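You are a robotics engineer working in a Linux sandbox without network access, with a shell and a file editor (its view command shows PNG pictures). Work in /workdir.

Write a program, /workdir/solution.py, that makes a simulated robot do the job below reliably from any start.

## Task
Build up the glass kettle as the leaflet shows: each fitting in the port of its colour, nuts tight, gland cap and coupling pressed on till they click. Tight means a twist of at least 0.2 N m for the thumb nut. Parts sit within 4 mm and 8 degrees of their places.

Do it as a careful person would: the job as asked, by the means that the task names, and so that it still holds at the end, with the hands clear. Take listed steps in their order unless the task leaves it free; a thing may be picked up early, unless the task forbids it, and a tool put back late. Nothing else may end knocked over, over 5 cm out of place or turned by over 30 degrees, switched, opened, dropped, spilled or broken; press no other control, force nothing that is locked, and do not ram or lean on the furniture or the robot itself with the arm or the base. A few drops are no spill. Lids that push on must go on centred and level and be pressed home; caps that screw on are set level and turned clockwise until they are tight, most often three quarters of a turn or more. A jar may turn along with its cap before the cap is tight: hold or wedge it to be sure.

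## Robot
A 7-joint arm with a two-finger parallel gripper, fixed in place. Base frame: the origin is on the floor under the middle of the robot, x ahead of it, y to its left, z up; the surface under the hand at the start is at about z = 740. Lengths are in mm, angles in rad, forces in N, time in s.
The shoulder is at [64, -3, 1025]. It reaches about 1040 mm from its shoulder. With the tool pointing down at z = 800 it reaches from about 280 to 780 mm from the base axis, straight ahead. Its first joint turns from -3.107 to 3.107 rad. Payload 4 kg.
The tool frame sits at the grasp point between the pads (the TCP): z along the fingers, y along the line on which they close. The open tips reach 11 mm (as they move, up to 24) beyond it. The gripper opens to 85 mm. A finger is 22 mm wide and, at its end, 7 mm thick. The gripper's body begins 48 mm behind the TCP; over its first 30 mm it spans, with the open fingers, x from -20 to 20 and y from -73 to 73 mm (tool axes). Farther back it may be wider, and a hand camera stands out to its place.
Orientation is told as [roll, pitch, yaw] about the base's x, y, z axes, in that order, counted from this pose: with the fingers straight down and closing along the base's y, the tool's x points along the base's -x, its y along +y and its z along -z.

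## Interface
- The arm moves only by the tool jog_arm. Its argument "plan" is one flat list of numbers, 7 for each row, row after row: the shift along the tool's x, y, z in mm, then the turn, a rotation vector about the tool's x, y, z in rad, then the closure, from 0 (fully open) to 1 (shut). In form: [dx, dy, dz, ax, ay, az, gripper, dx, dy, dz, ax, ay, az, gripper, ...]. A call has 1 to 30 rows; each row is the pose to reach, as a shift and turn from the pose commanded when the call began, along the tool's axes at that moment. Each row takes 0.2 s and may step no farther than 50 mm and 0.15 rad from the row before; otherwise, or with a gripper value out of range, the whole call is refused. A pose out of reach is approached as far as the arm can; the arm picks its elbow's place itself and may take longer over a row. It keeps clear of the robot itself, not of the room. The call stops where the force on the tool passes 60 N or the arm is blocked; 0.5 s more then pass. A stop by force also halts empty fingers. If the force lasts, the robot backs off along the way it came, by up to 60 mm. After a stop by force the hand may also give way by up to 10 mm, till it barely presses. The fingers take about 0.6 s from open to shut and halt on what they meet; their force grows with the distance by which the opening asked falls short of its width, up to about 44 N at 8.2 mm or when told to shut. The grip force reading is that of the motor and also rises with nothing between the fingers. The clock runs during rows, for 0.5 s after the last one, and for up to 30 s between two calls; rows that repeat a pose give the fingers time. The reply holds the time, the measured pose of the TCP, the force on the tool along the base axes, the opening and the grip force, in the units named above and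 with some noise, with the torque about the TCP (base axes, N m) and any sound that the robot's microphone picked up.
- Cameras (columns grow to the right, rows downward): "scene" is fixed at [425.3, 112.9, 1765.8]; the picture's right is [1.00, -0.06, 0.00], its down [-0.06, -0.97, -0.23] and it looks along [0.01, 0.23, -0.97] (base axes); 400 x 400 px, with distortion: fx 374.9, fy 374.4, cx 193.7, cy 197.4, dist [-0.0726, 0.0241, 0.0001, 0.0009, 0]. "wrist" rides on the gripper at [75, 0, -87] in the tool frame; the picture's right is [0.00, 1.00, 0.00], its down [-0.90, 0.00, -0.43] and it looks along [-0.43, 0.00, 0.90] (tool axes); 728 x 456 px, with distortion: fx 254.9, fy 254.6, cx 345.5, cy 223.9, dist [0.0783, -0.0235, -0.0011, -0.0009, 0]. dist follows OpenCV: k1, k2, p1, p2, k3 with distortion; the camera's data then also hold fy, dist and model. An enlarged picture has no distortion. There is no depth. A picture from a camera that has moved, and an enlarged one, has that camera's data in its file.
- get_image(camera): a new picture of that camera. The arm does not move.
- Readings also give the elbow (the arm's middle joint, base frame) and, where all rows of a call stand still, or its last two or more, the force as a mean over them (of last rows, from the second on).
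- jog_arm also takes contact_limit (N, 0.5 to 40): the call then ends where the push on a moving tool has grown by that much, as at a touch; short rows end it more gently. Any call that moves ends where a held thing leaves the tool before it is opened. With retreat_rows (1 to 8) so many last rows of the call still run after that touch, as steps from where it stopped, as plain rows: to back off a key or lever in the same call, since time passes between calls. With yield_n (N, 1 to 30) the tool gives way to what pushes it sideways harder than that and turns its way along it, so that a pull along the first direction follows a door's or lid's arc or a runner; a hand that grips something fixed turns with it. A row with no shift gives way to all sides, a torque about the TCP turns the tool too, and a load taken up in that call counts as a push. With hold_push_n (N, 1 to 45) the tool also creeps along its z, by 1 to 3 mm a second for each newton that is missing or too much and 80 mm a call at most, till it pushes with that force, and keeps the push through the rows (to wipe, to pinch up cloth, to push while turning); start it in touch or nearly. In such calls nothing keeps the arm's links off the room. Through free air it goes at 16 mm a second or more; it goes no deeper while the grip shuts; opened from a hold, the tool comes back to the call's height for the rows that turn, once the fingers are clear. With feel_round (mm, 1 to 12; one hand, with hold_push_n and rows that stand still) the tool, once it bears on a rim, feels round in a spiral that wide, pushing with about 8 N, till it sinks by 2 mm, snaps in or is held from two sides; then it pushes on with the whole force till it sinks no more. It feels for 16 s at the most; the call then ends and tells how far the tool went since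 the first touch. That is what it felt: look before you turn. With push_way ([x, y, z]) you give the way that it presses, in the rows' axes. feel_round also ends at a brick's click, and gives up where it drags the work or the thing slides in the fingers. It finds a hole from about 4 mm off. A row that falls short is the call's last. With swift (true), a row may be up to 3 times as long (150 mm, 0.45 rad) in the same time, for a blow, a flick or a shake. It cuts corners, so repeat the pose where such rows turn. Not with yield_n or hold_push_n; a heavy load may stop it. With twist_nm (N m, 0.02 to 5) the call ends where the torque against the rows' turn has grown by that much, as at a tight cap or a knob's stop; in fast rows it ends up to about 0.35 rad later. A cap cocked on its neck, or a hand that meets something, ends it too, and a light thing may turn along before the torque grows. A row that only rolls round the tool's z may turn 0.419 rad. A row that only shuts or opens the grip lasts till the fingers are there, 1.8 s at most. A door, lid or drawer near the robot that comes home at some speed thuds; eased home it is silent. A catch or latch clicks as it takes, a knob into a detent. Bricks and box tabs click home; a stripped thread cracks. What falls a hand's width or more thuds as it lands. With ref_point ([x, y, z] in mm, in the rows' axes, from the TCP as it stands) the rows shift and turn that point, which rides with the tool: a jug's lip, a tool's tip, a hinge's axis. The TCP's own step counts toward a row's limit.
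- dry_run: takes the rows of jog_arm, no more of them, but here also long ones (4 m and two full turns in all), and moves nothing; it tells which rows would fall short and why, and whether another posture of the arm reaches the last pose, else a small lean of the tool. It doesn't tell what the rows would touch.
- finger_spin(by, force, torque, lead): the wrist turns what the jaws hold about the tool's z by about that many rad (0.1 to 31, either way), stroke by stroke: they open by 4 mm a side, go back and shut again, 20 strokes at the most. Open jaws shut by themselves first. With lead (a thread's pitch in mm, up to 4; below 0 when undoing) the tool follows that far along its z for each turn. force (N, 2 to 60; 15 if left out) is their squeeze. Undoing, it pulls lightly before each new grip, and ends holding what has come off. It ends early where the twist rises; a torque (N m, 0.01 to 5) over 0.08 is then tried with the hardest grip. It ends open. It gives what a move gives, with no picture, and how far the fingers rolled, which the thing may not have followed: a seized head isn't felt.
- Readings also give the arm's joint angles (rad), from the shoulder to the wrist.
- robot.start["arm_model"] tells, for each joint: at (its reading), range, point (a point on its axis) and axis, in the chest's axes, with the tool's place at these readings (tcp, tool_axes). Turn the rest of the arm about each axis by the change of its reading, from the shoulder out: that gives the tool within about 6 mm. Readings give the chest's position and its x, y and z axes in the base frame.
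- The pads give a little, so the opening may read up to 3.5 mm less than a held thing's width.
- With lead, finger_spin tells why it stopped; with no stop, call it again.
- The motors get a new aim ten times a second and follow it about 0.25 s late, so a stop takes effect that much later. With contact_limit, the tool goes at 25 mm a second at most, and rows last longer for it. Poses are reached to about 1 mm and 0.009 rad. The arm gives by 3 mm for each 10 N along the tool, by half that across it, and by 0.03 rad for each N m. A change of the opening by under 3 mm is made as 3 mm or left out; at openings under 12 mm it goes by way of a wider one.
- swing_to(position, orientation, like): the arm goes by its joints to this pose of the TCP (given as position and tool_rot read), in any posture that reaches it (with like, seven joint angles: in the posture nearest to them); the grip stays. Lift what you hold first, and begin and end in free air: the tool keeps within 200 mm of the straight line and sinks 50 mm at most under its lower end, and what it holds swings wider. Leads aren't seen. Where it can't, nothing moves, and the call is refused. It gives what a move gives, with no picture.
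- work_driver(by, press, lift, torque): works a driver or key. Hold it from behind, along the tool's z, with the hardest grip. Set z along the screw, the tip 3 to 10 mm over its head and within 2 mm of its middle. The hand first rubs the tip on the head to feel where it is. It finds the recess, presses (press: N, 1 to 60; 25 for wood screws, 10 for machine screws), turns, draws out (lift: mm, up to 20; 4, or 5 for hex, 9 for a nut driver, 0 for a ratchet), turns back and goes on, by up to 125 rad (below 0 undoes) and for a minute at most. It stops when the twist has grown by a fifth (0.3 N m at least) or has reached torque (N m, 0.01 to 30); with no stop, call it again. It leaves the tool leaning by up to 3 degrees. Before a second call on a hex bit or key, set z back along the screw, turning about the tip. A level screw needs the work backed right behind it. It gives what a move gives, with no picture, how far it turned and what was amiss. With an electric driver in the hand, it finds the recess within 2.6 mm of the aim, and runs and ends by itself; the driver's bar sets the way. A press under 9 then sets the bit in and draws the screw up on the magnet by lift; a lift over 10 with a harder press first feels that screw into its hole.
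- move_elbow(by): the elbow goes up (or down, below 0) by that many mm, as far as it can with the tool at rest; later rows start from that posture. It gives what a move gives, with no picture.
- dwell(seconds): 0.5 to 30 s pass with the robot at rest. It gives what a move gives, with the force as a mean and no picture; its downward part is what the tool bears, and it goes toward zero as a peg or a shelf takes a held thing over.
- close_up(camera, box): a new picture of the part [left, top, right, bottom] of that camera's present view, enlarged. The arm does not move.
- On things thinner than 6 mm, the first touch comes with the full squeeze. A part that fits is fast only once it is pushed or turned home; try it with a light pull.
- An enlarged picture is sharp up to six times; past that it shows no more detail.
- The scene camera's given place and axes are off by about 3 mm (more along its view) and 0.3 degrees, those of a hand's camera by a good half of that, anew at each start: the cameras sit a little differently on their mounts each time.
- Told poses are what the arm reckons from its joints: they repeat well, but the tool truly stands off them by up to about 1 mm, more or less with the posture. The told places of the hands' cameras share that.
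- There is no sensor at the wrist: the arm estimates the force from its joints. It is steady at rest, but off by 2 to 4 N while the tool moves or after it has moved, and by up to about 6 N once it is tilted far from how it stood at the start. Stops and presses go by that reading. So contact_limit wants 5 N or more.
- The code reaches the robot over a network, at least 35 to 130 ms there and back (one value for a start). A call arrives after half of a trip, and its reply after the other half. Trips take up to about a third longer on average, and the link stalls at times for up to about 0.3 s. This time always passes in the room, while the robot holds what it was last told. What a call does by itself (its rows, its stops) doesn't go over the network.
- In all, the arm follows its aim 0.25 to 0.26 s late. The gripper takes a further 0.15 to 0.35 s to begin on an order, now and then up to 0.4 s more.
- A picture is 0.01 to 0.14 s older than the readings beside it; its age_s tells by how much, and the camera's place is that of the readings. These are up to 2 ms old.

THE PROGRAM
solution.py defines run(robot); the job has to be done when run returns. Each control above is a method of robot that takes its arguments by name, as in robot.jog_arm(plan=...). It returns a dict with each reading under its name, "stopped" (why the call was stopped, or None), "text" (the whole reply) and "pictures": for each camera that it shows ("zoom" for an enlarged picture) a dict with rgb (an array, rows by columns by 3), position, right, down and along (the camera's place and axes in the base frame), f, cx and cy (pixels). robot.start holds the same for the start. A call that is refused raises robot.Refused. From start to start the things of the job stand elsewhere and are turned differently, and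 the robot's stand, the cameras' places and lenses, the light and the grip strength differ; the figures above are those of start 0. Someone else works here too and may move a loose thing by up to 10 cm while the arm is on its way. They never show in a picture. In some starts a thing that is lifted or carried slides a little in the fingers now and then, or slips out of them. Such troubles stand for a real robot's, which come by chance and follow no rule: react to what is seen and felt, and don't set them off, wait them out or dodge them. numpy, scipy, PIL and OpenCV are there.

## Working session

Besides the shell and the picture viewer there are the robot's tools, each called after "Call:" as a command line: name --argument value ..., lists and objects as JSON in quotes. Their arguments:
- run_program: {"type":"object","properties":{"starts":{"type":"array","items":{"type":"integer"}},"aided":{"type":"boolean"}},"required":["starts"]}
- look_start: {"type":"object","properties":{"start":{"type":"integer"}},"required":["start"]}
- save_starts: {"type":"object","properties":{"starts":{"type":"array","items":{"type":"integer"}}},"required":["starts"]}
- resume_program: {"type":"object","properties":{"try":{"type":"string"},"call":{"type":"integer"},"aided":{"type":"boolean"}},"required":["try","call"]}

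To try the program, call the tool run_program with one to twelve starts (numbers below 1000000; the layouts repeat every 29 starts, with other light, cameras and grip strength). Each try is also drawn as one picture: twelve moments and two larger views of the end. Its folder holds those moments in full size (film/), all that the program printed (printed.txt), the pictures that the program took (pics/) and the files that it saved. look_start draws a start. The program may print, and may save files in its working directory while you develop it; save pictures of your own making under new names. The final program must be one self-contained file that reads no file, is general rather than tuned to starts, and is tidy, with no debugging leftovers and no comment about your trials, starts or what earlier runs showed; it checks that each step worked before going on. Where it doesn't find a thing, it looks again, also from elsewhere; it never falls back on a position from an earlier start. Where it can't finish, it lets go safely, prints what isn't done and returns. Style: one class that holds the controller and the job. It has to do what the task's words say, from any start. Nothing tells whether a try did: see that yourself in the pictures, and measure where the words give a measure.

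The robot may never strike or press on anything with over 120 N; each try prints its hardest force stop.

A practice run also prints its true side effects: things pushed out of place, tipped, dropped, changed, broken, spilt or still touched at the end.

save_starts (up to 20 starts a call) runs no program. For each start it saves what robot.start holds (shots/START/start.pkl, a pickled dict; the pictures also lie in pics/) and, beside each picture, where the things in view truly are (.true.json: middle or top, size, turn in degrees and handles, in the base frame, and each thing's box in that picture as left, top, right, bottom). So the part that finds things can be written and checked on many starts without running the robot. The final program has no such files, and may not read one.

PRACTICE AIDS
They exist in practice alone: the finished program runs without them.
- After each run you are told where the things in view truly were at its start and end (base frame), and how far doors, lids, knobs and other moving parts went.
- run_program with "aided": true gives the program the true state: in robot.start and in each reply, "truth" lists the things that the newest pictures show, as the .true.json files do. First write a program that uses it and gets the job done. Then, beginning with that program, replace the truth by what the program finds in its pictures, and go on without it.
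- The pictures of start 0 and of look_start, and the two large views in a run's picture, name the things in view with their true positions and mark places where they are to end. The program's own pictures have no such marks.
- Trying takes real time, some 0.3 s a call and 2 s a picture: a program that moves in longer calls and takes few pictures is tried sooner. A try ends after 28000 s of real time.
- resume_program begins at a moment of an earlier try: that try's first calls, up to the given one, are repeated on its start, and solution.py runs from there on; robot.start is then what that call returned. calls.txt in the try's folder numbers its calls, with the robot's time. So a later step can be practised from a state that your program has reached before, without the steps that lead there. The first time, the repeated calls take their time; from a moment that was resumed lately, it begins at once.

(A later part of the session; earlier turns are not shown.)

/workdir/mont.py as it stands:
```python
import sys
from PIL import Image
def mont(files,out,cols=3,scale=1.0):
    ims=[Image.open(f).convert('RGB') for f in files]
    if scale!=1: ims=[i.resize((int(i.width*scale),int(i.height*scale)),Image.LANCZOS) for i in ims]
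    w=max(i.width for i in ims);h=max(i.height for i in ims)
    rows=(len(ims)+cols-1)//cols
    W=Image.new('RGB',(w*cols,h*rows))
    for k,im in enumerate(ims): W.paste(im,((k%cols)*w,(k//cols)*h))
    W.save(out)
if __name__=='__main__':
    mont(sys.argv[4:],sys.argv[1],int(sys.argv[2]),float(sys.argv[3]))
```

```bash
cd /workdir; d=runs/004_start0; python3 mont.py pics/m.png 2 1 $d/pics/003_zoom.png $d/pics/005_zoom.png $d/pics/007_zoom.png $d/pics/019_wrist.png; cat $d/pics/003_zoom.json $d/pics/019_wrist.json; python3 - <<'E'
import pickle,numpy as np
from scipy.spatial.transform import Rotation as Rot
R0=np.diag([-1.,1,-1])
for s in range(0,29,3):
    st=pickle.load(open(f'/workdir/shots/{s}/start.pkl','rb'));w=st['pictures']['wrist']
    R=Rot.from_euler('xyz',st['tool_rot']).as_matrix()@R0
    print(s,(R.T@(w['position']-st['position'])).round(1),(R.T@w['along']).round(3),w['f'],w['fy'],w['cx'],w['cy'],w['dist'],w['rgb'].shape,st['pictures']['scene']['f'],st['pictures']['scene']['rgb'].shape)
E
```

```text
{"position": [346.6, 296.3, 1187.1], "right": [-0.721, 0.6929, -0.0064], "down": [0.6223, 0.6517, 0.4336], "along": [0.3045, 0.3086, -0.9011], "f": 480.9, "cx": 331.3, "cy": 404.1, "age_s": 0.025}{"position": [368.2, 317.5, 1205.2], "right": [-0.7151, 0.699, 0.0005], "down": [0.6939, 0.7098, 0.1205], "along": [0.0839, 0.0866, -0.9927], "f": 254.9, "cx": 345.5, "cy": 223.9, "fy": 254.6, "dist": [0.0783, -0.0235, -0.0011, -0.0009, 0], "model": "radial", "age_s": 0.049}0 [ 75.7   0.  -87.5] [-0.431  0.     0.902] 254.9 254.6 345.5 223.9 [ 0.0783 -0.0235 -0.0011 -0.0009  0.    ] (456, 728, 3) 374.9 (400, 400, 3)
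3 [ 74.9  -0.3 -87.5] [-0.431  0.001  0.902] 254.9 254.6 345.5 223.9 [ 0.0783 -0.0235 -0.0011 -0.0009  0.    ] (456, 728, 3) 369.8 (400, 400, 3)
6 [ 74.7   0.1 -87.6] [-0.431 -0.001  0.902] 254.9 254.6 345.5 223.9 [ 0.0783 -0.0235 -0.0011 -0.0009  0.    ] (456, 728, 3) 503.6 (400, 400, 3)
9 [ 75.    0.  -87.5] [-0.43   0.001  0.903] 254.9 254.6 345.5 223.9 [ 0.0783 -0.0235 -0.0011 -0.0009  0.    ] (456, 728, 3) 412.5 (400, 400, 3)
12 [ 74.7  -0.2 -87.3] [-0.431 -0.001  0.902] 254.9 254.6 345.5 223.9 [ 0.0783 -0.0235 -0.0011 -0.0009  0.    ] (456, 728, 3) 338.6 (400, 400, 3)
15 [ 75.3   0.2 -87.6] [-0.431  0.     0.902] 254.9 254.6 345.5 223.9 [ 0.0783 -0.0235 -0.0011 -0.0009  0.    ] (456, 728, 3) 487.0 (400, 400, 3)
18 [ 74.9  -0.4 -87.5] [-0.431 -0.001  0.902] 254.9 254.6 345.5 223.9 [ 0.0783 -0.0235 -0.0011 -0.0009  0.    ] (456, 728, 3) 503.6 (400, 400, 3)
21 [ 74.6   0.  -87.7] [-0.43   0.001  0.903] 254.9 254.6 345.5 223.9 [ 0.0783 -0.0235 -0.0011 -0.0009  0.    ] (456, 728, 3) 347.7 (400, 400, 3)
24 [ 75.3  -0.1 -87.7] [-0.43   0.001  0.903] 254.9 254.6 345.5 223.9 [ 0.0783 -0.0235 -0.0011 -0.0009  0.    ] (456, 728, 3) 486.1 (400, 400, 3)
27 [ 75.1   0.8 -87.6] [-0.43  -0.001  0.903] 254.9 254.6 345.5 223.9 [ 0.0783 -0.0235 -0.0011 -0.0009  0.    ] (456, 728, 3) 420.9 (400, 400, 3)
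```

View /workdir/pics/m.png

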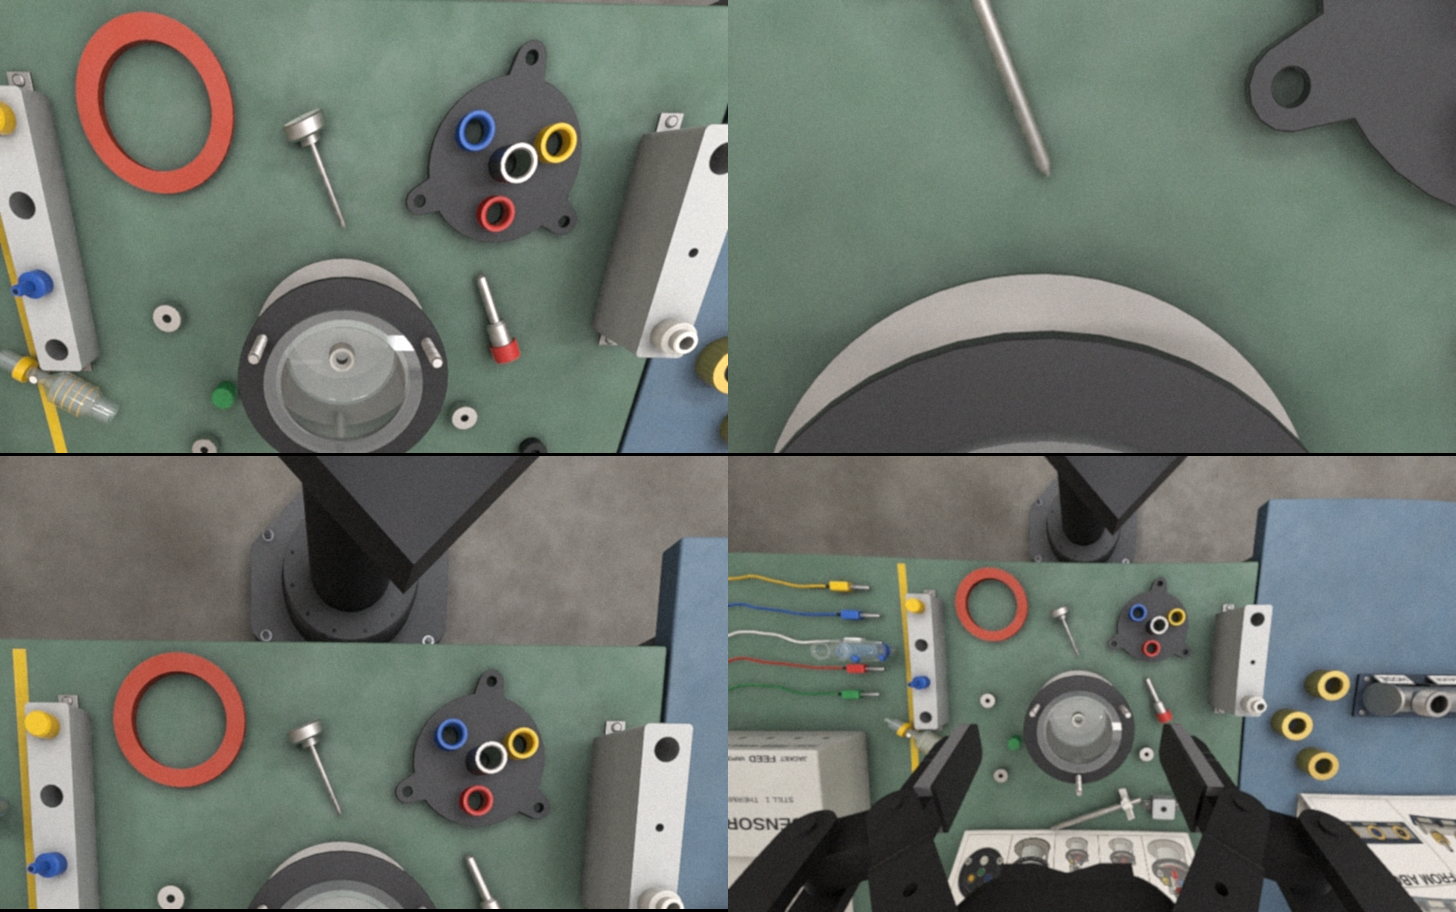

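```bash
cd /workdir; cat > dev/base0.py <<'E'
import time, pickle
import numpy as np, cv2
from scipy.spatial.transform import Rotation as Rot
R0=np.diag([-1.,1.,-1.])
CAM=np.array([75.,0,-87.5])
LOG=open('log.txt','w')
def log(*a): print(*a,file=LOG,flush=True)
def rotv(v): return cv2.Rodrigues(np.asarray(v,float))[0]
def vrot(R): return Rot.from_matrix(R).as_rotvec()
def down(yaw=0.,tilt=0.):
    return rotv([0,0,yaw])@R0@rotv([0,tilt,0])
def project(pic,X):
    A=np.array([pic['right'],pic['down'],pic['along']]); c=(np.atleast_2d(X)-pic['position'])@A.T
    x,y=c[:,0]/c[:,2],c[:,1]/c[:,2]
    if 'dist' in pic:
        k1,k2,p1,p2,k3=pic['dist']; r2=x*x+y*y; k=1+k1*r2+k2*r2*r2
        x,y=x*k+2*p1*x*y+p2*(r2+2*x*x),y*k+p1*(r2+2*y*y)+2*p2*x*y
    return np.stack([pic['f']*x+pic['cx'],pic.get('fy',pic['f'])*y+pic['cy']],1)
class Arm:
    def __init__(s,robot):
        s.r=robot; s.note(robot.start); s.g=0.; s.n=0
        st=pickle.load(open('/workdir/shots/0/start.pkl','rb')) if 'arm_model' not in robot.start else robot.start
        m=st['arm_model']; s.at=np.array(m['at']); s.lim=np.array(m['range']); s.pt=np.array(m['point'])+st['chest position']
        s.ax=np.array(m['axis']); s.ax/=np.linalg.norm(s.ax,axis=1)[:,None]; s.tcp=np.array(m['tcp'])+st['chest position']; s.Rt=np.array(m['tool_axes']).T
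        s.lens={k:st['pictures']['wrist'][k] for k in('f','fy','cx','cy','dist')}
        s.scene=st['pictures']['scene']
    def fk(s,q):
        R=np.eye(3);t=np.zeros(3);P=[];A=[]
        for i in range(7):
            P.append(R@s.pt[i]+t);A.append(R@s.ax[i])
            Ri=rotv(s.ax[i]*(q[i]-s.at[i])); t=t+R@(s.pt[i]-Ri@s.pt[i]); R=R@Ri
        return R@s.tcp+t,R@s.Rt,np.array(P),np.array(A)
    def ik(s,p,R,q):
        q=np.array(q,float)
        for it in range(60):
            pp,RR,P,A=s.fk(q); e=np.r_[(p-pp)/300,vrot(R@RR.T)]
            if np.linalg.norm(e)<2e-3: return (q+np.pi)%(2*np.pi)-np.pi
            J=np.vstack([np.cross(A,pp-P).T/300,A.T]); J[:,2]=0
            d=J.T@np.linalg.solve(J@J.T+1e-3*np.eye(6),e); q+=d*min(1,0.5/np.abs(d).max())
    def posture(s,p,R):
        best=None
        az=np.arctan2(p[1],p[0]-60)
        for q3 in (0,-.5,.5,-1,1):
            for q7 in (0,2.5):
                q=s.ik(p,R,[az,.5,q3,1.4,0,1.2,q7])
                if q is None: continue
                m=np.minimum(q-s.lim[:,0],s.lim[:,1]-q).min()
                c=min(m,0.4)-0.15*abs(q3)-(0.3 if q[5]<0 else 0)
                if m>0.05 and (best is None or c>best[0]): best=(c,q)
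                break
        return best
    def note(s,r):
        s.last=r
        if 'position' in r:
            s.p=np.array(r['position'],float); s.R=Rot.from_euler('xyz',r['tool_rot']).as_matrix()@R0
            s.q=np.array(r['joint angles']); s.f=np.array(r['contact_force']); s.w=r['width']
        return r
    def swing(s,p,R):
        p=np.array(p,float); b=s.posture(p,R)
        kw={} if b is None else dict(like=b[1].tolist())
        t=s.last.get('clock',0)
        r=s.note(s.r.swing_to(position=p.tolist(),orientation=Rot.from_matrix(R@R0).as_euler('xyz').tolist(),**kw))
        log('swing err',(s.p-p).round(2),vrot(s.R@R.T).round(4),'dq',None if b is None else (s.q-b[1]).round(2),'q',s.q,'f',s.f,r['stopped'],'dt %.1f'%(r['clock']-t))
    def move(s,p=None,R=None,g=None,step=40,hold=0,**kw):
        p=s.p if p is None else np.array(p,float); R=s.R if R is None else R
        if g is not None: s.g=g
        while True:
            d=s.R.T@(p-s.p); v=vrot(s.R.T@R)
            n=int(max(1,np.ceil(max(np.linalg.norm(d)/step,np.linalg.norm(v)/0.14))))
            rows=[[*(d*k/n),*(v*k/n),s.g] for k in range(1,n+1)]
            rows+=[rows[-1]]*hold
            r=s.note(s.r.jog_arm(plan=[float(x) for row in rows[:30] for x in row],**kw))
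            log('move',len(rows),'p',s.p,'err',(s.p-p).round(2),vrot(s.R@R.T).round(4),'f',s.f,'w',s.w,r['grasp_force'],r['stopped'],'t',r['clock'],{k:v for k,v in r.items() if k not in('clock','position','tool_rot','contact_force','ft_torque','width','grasp_force','joint angles','elbow','chest position','chest axes','text','stopped','pictures','truth')})
            if len(rows)<=30 or r['stopped']: return r
    def wristcam(s):
        c,n=np.cos(0.4454),np.sin(0.4454)
        return dict(position=s.p+s.R@CAM,right=s.R[:,1],down=s.R@[-c,0,-n],along=s.R@[-n,0,c],**s.lens)
    def zoom(s,box,cam='wrist',name=''):
        r=s.r.close_up(camera=cam,box=[int(b) for b in box]); z=r['pictures']['zoom']
        z=dict(z,p=s.p,R=s.R,w=s.w); s.n+=1
        pickle.dump(z,open(f'z{s.n:03d}_{name}.pkl','wb'))
        return z
    def zoom_at(s,X,r,name='',cam='wrist'):
        X=np.array(X,float); c=s.wristcam() if cam=='wrist' else s.scene
        W,H=(728,456) if cam=='wrist' else (400,400)
        u=project(c,X)[0]; h=min(H/2,max(H/12,c['f']*r/((X-c['position'])@c['along']))); w=h*W/H
        u=np.clip(u,[w,h],[W-w,H-h])
        return s.zoom([u[0]-w,u[1]-h,u[0]+w,u[1]+h],cam,name)
    def view(s,X,d,r,name,lean=0.,az=None,off=0.25):
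        """camera at distance d from X, lean from the vertical, coming from azimuth az"""
        X=np.array(X,float); best=None
        for a in (np.arange(12)*np.pi/6 if az is None else [az]):
            c=X+d*np.array([np.sin(lean)*np.cos(a),np.sin(lean)*np.sin(a),np.cos(lean)])
            R=down(a+np.pi,0.4454-off-lean); p=c-R@CAM; b=s.posture(p,R)
            if b is not None and (best is None or b[0]>best[0]+0.01): best=(b[0],p,R)
        if best is None: log('no view',name); return
        _,p,R=best
        s.move(np.r_[s.p[:2],max(s.p[2],1080)])
        up=np.r_[p[:2],max(p[2],1080)]
        s.swing(up,R); s.move(p,R,hold=1)
        return s.zoom_at(X,r,name)
E
cat dev/base0.py > solution.py; cat >> solution.py <<'E'
def run(robot):
    a=Arm(robot)
    O=np.array([444.3,408.7,740]); Rb=rotv([0,0,-np.pi/4]); B=lambda *p:O+Rb@np.array(p,float)
    a.view(B(0,0,110),260,100,'kettle')
    a.zoom_at(B(0,0,15),30,'bush')
    a.view(B(0,0,90),330,110,'kettle_side',lean=0.95,az=-np.pi/4-0.3)
    a.view([232,379,762],230,90,'plate')
    a.view([232,379,762],300,70,'plate_side',lean=0.9,az=-np.pi/4-0.9)
    a.view([551,563,755],260,100,'stirrer')
    a.zoom_at([551-55,563+15,760],35,'paddle')
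    a.view([321,484,749],260,50,'pocket')
    a.view([352,291,750],230,55,'thermo')
    a.view([671,237,757],230,70,'funnel')
    a.view([595,101,803],300,75,'cond_side',lean=1.0,az=2.3)
    a.view([595,101,866],200,30,'cond_top')
    a.view([581,183,795],250,40,'nozzle_side',lean=1.0,az=2.9)
    a.zoom_at([496,98,785],40,'stopper_side')
    a.zoom_at([538,275,748],30,'nut_side')
    a.view([234,561,825],250,35,'gland_side',lean=1.0,az=-1.2)
    a.zoom_at([376,631,747],30,'cap_side')
    a.view([234,561,840],200,30,'gland_top')
    a.view([376,631,754],200,30,'cap_top')
    a.view([538,275,757],200,30,'nut_top')
    a.view(B(0,260,130),330,170,'leaflet',lean=0.8,az=-np.pi*3/4-0.5)
    for x in(-140,0,140):
        for y,z in ((230,70),(280,190)):
            a.zoom_at(B(x,y,z),70,'leaf')
E
```

```text
(no output)
```

Call:
run_program --starts '[0]'

```text
start 0: the program crashed; ended at 28 s after 15 calls; force stops 0; side effects: none; picture: runs/005_start0/film.png
truly, at the start (base frame, mm): paddle stirrer middle [551.0, 563.0, 755.0], turned 75.0 degrees; seal ring middle [414.0, 166.0, 746.0], turned -135.0 degrees; head plate middle [232.0, 379.0, 762.0], turned 129.0 degrees; stirrer gland middle [234.0, 561.0, 817.0], turned -45.0 degrees; thermometer pocket middle [321.0, 484.0, 749.0], turned 158.0 degrees; stem thermometer middle [352.0, 291.0, 750.0], turned -25.0 degrees; dropping funnel middle [671.0, 237.0, 757.0], turned -165.0 degrees; funnel stopper middle [496.0, 98.0, 779.0], turned -45.0 degrees; coil condenser middle [595.0, 101.0, 803.0], turned -172.0 degrees; vacuum nozzle middle [581.0, 183.0, 788.0], turned -45.0 degrees; gland cap middle [376.0, 631.0, 747.0], turned -59.0 degrees; stirrer coupling middle [561.0,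 363.0, 751.0], turned -20.0 degrees; thumb nut middle [538.0, 275.0, 748.0], turned 6.0 degrees; thumb nut middle [621.0, 389.0, 748.0], turned -8.0 degrees; thumb nut middle [404.0, 545.0, 748.0], turned 23.0 degrees; glass kettle middle [444.0, 409.0, 810.0], turned -45.0 degrees
truly, at the end (base frame, mm): paddle stirrer middle [551.0, 563.0, 755.0], turned 75.0 degrees; seal ring middle [414.0, 166.0, 746.0], turned -135.0 degrees; head plate middle [232.0, 379.0, 762.0], turned 129.0 degrees; stirrer gland middle [234.0, 561.0, 817.0], turned -45.0 degrees; thermometer pocket middle [321.0, 484.0, 749.0], turned 158.0 degrees; stem thermometer middle [352.0, 291.0, 750.0], turned -25.0 degrees; dropping funnel middle [671.0, 237.0, 757.0], turned -165.0 degrees; funnel stopper middle [496.0, 98.0, 779.0], turned -45.0 degrees; coil condenser middle [595.0, 101.0, 803.0], turned -172.0 degrees; vacuum nozzle middle [581.0, 183.0, 788.0], turned -45.0 degrees; gland cap middle [376.0, 631.0, 747.0], turned -59.0 degrees; stirrer coupling middle [561.0, 363.0, 751.0], turned -20.0 degrees; thumb nut middle [538.0, 275.0, 748.0], turned 6.0 degrees; thumb nut middle [621.0, 389.0, 748.0], turned -8.0 degrees; thumb nut middle [404.0, 545.0, 748.0], turned 23.0 degrees; glass kettle middle [444.0, 409.0, 810.0], turned -45.0 degrees
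Traceback (most recent call last):
  File "solution.py", line 110, in run
    a.view([551,563,755],260,100,'stirrer')
    ~~~~~~^^^^^^^^^^^^^^^^^^^^^^^^^^^^^^^^^
  File "solution.py", line 100, in view
    s.swing(up,R); s.move(p,R,hold=1)
    ~~~~~~~^^^^^^
  File "solution.py", line 62, in swing
    r=s.note(s.r.swing_to(position=p.tolist(),orientation=Rot.from_matrix(R@R0).as_euler('xyz').tolist(),**kw))
             ~~~~~~~~~~~~^^^^^^^^^^^^^^^^^^^^^^^^^^^^^^^^^^^^^^^^^^^^^^^^^^^^^^^^^^^^^^^^^^^^^^^^^^^^^^^^^^^^^
Refused: it found no way there; nothing moved
```

```bash
cd /workdir; d=$(ls -d runs/* | tail -1); grep -v ^move $d/log.txt | cut -c1-220; ls $d
```

```text
swing err [-0.02  0.1  -0.2 ] [-0.0049 -0.0006 -0.0006] dq [ 0.    0.   -0.   -0.01  0.    0.01 -0.  ] q [ 0.99   0.433 -0.002  1.213  0.169  1.395 -1.012] f [-0.5  0.2 -0.2] None dt 10.0
swing err [ 0.42 -0.52 -0.1 ] [ 0.0039  0.002  -0.0032] dq [-0.   -0.    0.    0.   -0.01 -0.    0.  ] q [ 0.148  0.642  0.003  1.112 -0.714  1.662 -1.199] f [ 0.5  0.1 -1.3] None dt 3.3
swing err [-0.22 -0.4   0.  ] [0.001  0.0014 0.0038] dq [-0.03 -0.   -0.04  0.    0.    0.   -0.  ] q [ 1.393  0.175 -0.035  1.574  0.202  1.368 -1.463] f [-0.3 -0.8  0.4] None dt 3.9
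no view plate_side
calls.txt
film
film.png
log.txt
pics
printed.txt
solution.py
z001_kettle.pkl
z002_bush.pkl
z003_kettle_side.pkl
z004_plate.pkl
```

```bash
cd /workdir; python3 - <<'E'
import re
s=open('dev/base0.py').read()
s=s.replace("c=min(m,0.4)-0.15*abs(q3)-(0.3 if q[5]<0 else 0)","c=min(m,0.4)-0.15*abs(q3)-(0.3 if q[5]<0 else 0)-0.03*np.abs(q-s.q).sum()")
s=s.replace("if m>0.05 and (best","if m>0.05 and q[1]>-0.6 and (best")
s=s.replace("""        r=s.note(s.r.swing_to(position=p.tolist(),orientation=Rot.from_matrix(R@R0).as_euler('xyz').tolist(),**kw))
""","""        try:
            r=s.note(s.r.swing_to(position=p.tolist(),orientation=Rot.from_matrix(R@R0).as_euler('xyz').tolist(),**kw))
        except s.r.Refused as e:
            log('refused',e,s.q,kw,s.p,p); return False
""")
s=s.replace("'dt %.1f'%(r['clock']-t))\n","'dt %.1f'%(r['clock']-t))\n        return True\n")
s=s.replace("s.swing(up,R); s.move(p,R,hold=1)","if not s.swing(up,R): return\n        s.move(p,R,hold=1)")
open('dev/base0.py','w').write(s)
t=open('solution.py').read(); t=t[t.index('def run('):]
t=t.replace("lean=0.9,az=-np.pi/4-0.9","lean=0.9,az=-np.pi/4+0.2")
open('solution.py','w').write(s+t)
E
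```

```text
(no output)
```

Call:
run_program --starts '[0]'

```text
start 0: the program ran to its end; ended at 130 s after 75 calls; force stops 0; side effects: none; picture: runs/006_start0/film.png
truly, at the start (base frame, mm): paddle stirrer middle [551.0, 563.0, 755.0], turned 75.0 degrees; seal ring middle [414.0, 166.0, 746.0], turned -135.0 degrees; head plate middle [232.0, 379.0, 762.0], turned 129.0 degrees; stirrer gland middle [234.0, 561.0, 817.0], turned -45.0 degrees; thermometer pocket middle [321.0, 484.0, 749.0], turned 158.0 degrees; stem thermometer middle [352.0, 291.0, 750.0], turned -25.0 degrees; dropping funnel middle [671.0, 237.0, 757.0], turned -165.0 degrees; funnel stopper middle [496.0, 98.0, 779.0], turned -45.0 degrees; coil condenser middle [595.0, 101.0, 803.0], turned -172.0 degrees; vacuum nozzle middle [581.0, 183.0, 788.0], turned -45.0 degrees; gland cap middle [376.0, 631.0, 747.0], turned -59.0 degrees; stirrer coupling middle [561.0, 363.0, 751.0], turned -20.0 degrees; thumb nut middle [538.0, 275.0, 748.0], turned 6.0 degrees; thumb nut middle [621.0, 389.0, 748.0], turned -8.0 degrees; thumb nut middle [404.0, 545.0, 748.0], turned 23.0 degrees; glass kettle middle [444.0, 409.0, 810.0], turned -45.0 degrees
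truly, at the end (base frame, mm): paddle stirrer middle [551.0, 563.0, 755.0], turned 75.0 degrees; seal ring middle [414.0, 166.0, 746.0], turned -135.0 degrees; head plate middle [232.0, 379.0, 762.0], turned 129.0 degrees; stirrer gland middle [234.0, 561.0, 817.0], turned -45.0 degrees; thermometer pocket middle [321.0, 484.0, 749.0], turned 158.0 degrees; stem thermometer middle [352.0, 291.0, 750.0], turned -25.0 degrees; dropping funnel middle [671.0, 237.0, 757.0], turned -165.0 degrees; funnel stopper middle [496.0, 98.0, 779.0], turned -45.0 degrees; coil condenser middle [595.0, 101.0, 803.0], turned -172.0 degrees; vacuum nozzle middle [581.0, 183.0, 788.0], turned -45.0 degrees; gland cap middle [376.0, 631.0, 747.0], turned -59.0 degrees; stirrer coupling middle [561.0, 363.0, 751.0], turned -20.0 degrees; thumb nut middle [538.0, 275.0, 748.0], turned 6.0 degrees; thumb nut middle [621.0, 389.0, 748.0], turned -8.0 degrees; thumb nut middle [404.0, 545.0, 748.0], turned 23.0 degrees; leaflet middle [671.0, 635.0, 873.0], turned -45.0 degrees
```

```bash
cd /workdir; d=$(ls -d runs/* | tail -1); grep -v ^move $d/log.txt | cut -c1-280; ls $d
```

```text
swing err [0.8  0.58 1.  ] [ 0.0016  0.002  -0.0008] dq [-0.02  0.   -0.03 -0.01  0.01  0.   -0.01] q [ 0.628  0.417 -0.026  1.236 -0.15   1.372  0.939] f [-0.1  1.2  0. ] None dt 4.5
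swing err [ 0.22 -0.42 -0.3 ] [ 0.0039  0.0021 -0.0002] dq [ 0.01  0.    0.02  0.   -0.01  0.    0.01] q [ 0.155  0.644  0.016  1.112 -0.717  1.667 -1.194] f [-0.3 -0.3 -0.3] None dt 6.9
swing err [-0.22 -0.4   0.6 ] [ 0.0029  0.0034 -0.    ] dq [-0.05 -0.   -0.05 -0.    0.    0.   -0.01] q [ 1.375  0.175 -0.054  1.573  0.202  1.368 -1.466] f [-0.4 -0.2 -0.1] None dt 4.0
swing err [ 0.3  -0.14  0.  ] [ 0.0015 -0.0005  0.0035] dq [ 0.  0.  0. -0. -0.  0.  0.] q [ 0.429  0.449  0.003  1.407 -0.586  1.689 -0.955] f [-0.1 -0.4 -0.6] None dt 3.2
swing err [-0.3   0.29 -0.2 ] [-0.0034  0.002   0.0046] dq [ 0.01  0.03  0.06 -0.06 -0.06  0.04  0.01] q [ 0.916  0.991  0.059  0.155  0.019  1.817 -0.354] f [-0.6 -0.7 -0.4] None dt 3.9
swing err [-0.32 -0.1   0.  ] [ 0.002   0.0004 -0.0002] dq [-0.   -0.   -0.01  0.    0.   -0.   -0.  ] q [ 1.274  0.469 -0.009  1.154  0.192  1.461 -1.297] f [0.  0.3 0.3] None dt 3.5
swing err [ 0.39 -0.3  -0.2 ] [-0.0003  0.0032  0.002 ] dq [ 0.01  0.    0.02 -0.   -0.01  0.    0.01] q [ 1.04   0.351  0.021  1.335  0.161  1.552 -2.077] f [-0.3  0.  -0.3] None dt 3.1
swing err [ 0.4  -0.19  0.3 ] [0.0044 0.0037 0.0024] dq [-0.    0.    0.01 -0.01 -0.01  0.01  0.01] q [ 0.522  0.724  0.007  0.705  0.159  1.613 -1.025] f [-0.8 -0.2 -0.8] None dt 3.8
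swing err [-0.06  0.35  0.3 ] [-0.0002  0.0026 -0.0036] dq [-0.03  0.   -0.04 -0.01  0.01  0.02 -0.01] q [ 0.867  0.442 -0.04   1.485  0.81   1.452  1.19 ] f [-1.8  1.   0.5] None dt 7.2
swing err [ 0.   -0.01  0.1 ] [ 0.0003 -0.0005 -0.    ] dq [ 0.01  0.    0.01 -0.   -0.01  0.    0.  ] q [ 0.105  0.3    0.014  1.407 -0.091  1.258  0.452] f [-0.9 -0.8  0.9] None dt 3.4
swing err [0.05 0.1  0.7 ] [0.0015 0.0003 0.001 ] dq [-0.02  0.   -0.02 -0.    0.    0.   -0.  ] q [ 0.86   0.136 -0.023  1.92   0.951  0.93   1.478] f [-0.8  0.5  0.7] None dt 3.9
swing err [0.66 0.34 0.4 ] [-0.0047 -0.0033  0.005 ] dq [ 0.02  0.    0.02 -0.01  0.    0.01 -0.  ] q [ 0.754  0.264  0.021  1.752 -0.918  1.016 -1.466] f [-0.1 -0.7 -0.2] None dt 9.2
swing err [0.   0.29 0.3 ] [-0.0034  0.002  -0.0004] dq [ 0.01  0.    0.01 -0.01 -0.01  0.01  0.01] q [ 1.431  0.482  0.012  1.131  0.147  1.41  -0.911] f [-0.6 -0.1 -0.2] None dt 3.9
swing err [-0.1   0.19  0.2 ] [-0.0009 -0.0024 -0.0004] dq [ 0.01  0.    0.01 -0.   -0.    0.    0.  ] q [ 1.215  0.812  0.01   0.538  0.119  1.639 -0.668] f [-0.5  0.6  0.6] None dt 2.3
swing err [ 0.08  0.   -0.1 ] [0.0029 0.0004 0.001 ] dq [ 0.01 -0.    0.02  0.   -0.01 -0.    0.01] q [ 0.66   0.342  0.021  1.347  0.11   1.295 -0.661] f [-1.4 -0.1 -0.6] None dt 2.8
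swing err [-0.23 -0.88  0.7 ] [0.0016 0.0032 0.0023] dq [-0.01 -0.   -0.03  0.    0.02  0.01 -0.01] q [ 1.051  0.681 -0.028  0.942  0.48   1.112  2.232] f [-1.5 -0.3  1. ] None dt 9.2
calls.txt
film
film.png
log.txt
pics
printed.txt
solution.py
z001_kettle.pkl
z002_bush.pkl
z003_kettle_side.pkl
z004_plate.pkl
z005_plate_side.pkl
z006_stirrer.pkl
z007_paddle.pkl
z008_pocket.pkl
z009_thermo.pkl
z010_funnel.pkl
z011_cond_side.pkl
z012_cond_top.pkl
z013_nozzle_side.pkl
z014_stopper_side.pkl
z015_nut_side.pkl
z016_gland_side.pkl
z017_cap_side.pkl
z018_gland_top.pkl
z019_cap_top.pkl
z020_nut_top.pkl
z021_leaflet.pkl
z022_leaf.pkl
z023_leaf.pkl
z024_leaf.pkl
z025_leaf.pkl
z026_leaf.pkl
z027_leaf.pkl
```

```bash
cd /workdir; cat > zm.py <<'E'
import sys,pickle,numpy as np,cv2
def zm(files,out='/workdir/pics/m.png',cols=2,scale=1.0):
    ims=[]
    for f in files:
        z=pickle.load(open(f,'rb')) if isinstance(f,str) else dict(rgb=f)
        im=np.ascontiguousarray(z['rgb'][...,::-1])
        if scale!=1: im=cv2.resize(im,None,fx=scale,fy=scale,interpolation=cv2.INTER_AREA if scale<1 else cv2.INTER_CUBIC)
        if isinstance(f,str): cv2.putText(im,f.split('/')[-1][:-4],(4,14),0,.5,(0,255,255),1)
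        ims.append(im)
    w=max(i.shape[1] for i in ims);h=max(i.shape[0] for i in ims);rows=(len(ims)+cols-1)//cols
    W=np.zeros((h*rows,w*min(cols,len(ims)),3),np.uint8)
    for k,im in enumerate(ims): W[(k//cols)*h:(k//cols)*h+im.shape[0],(k%cols)*w:(k%cols)*w+im.shape[1]]=im
    cv2.imwrite(out,W)
if __name__=='__main__': zm(sys.argv[4:],sys.argv[1],int(sys.argv[2]),float(sys.argv[3]))
E
d=runs/006_start0; python3 zm.py pics/m.png 2 1 $d/z00[1-6]*.pkl;  python3 zm.py pics/m2.png 2 1 $d/z00[7-9]*.pkl $d/z01[0-2]*.pkl; python3 zm.py pics/m3.png 3 .7 $d/z01[3-9]*.pkl $d/z02[01]*.pkl; python3 zm.py pics/m4.png 2 1 $d/z02[2-7]*.pkl
```

```text
(no output)
```

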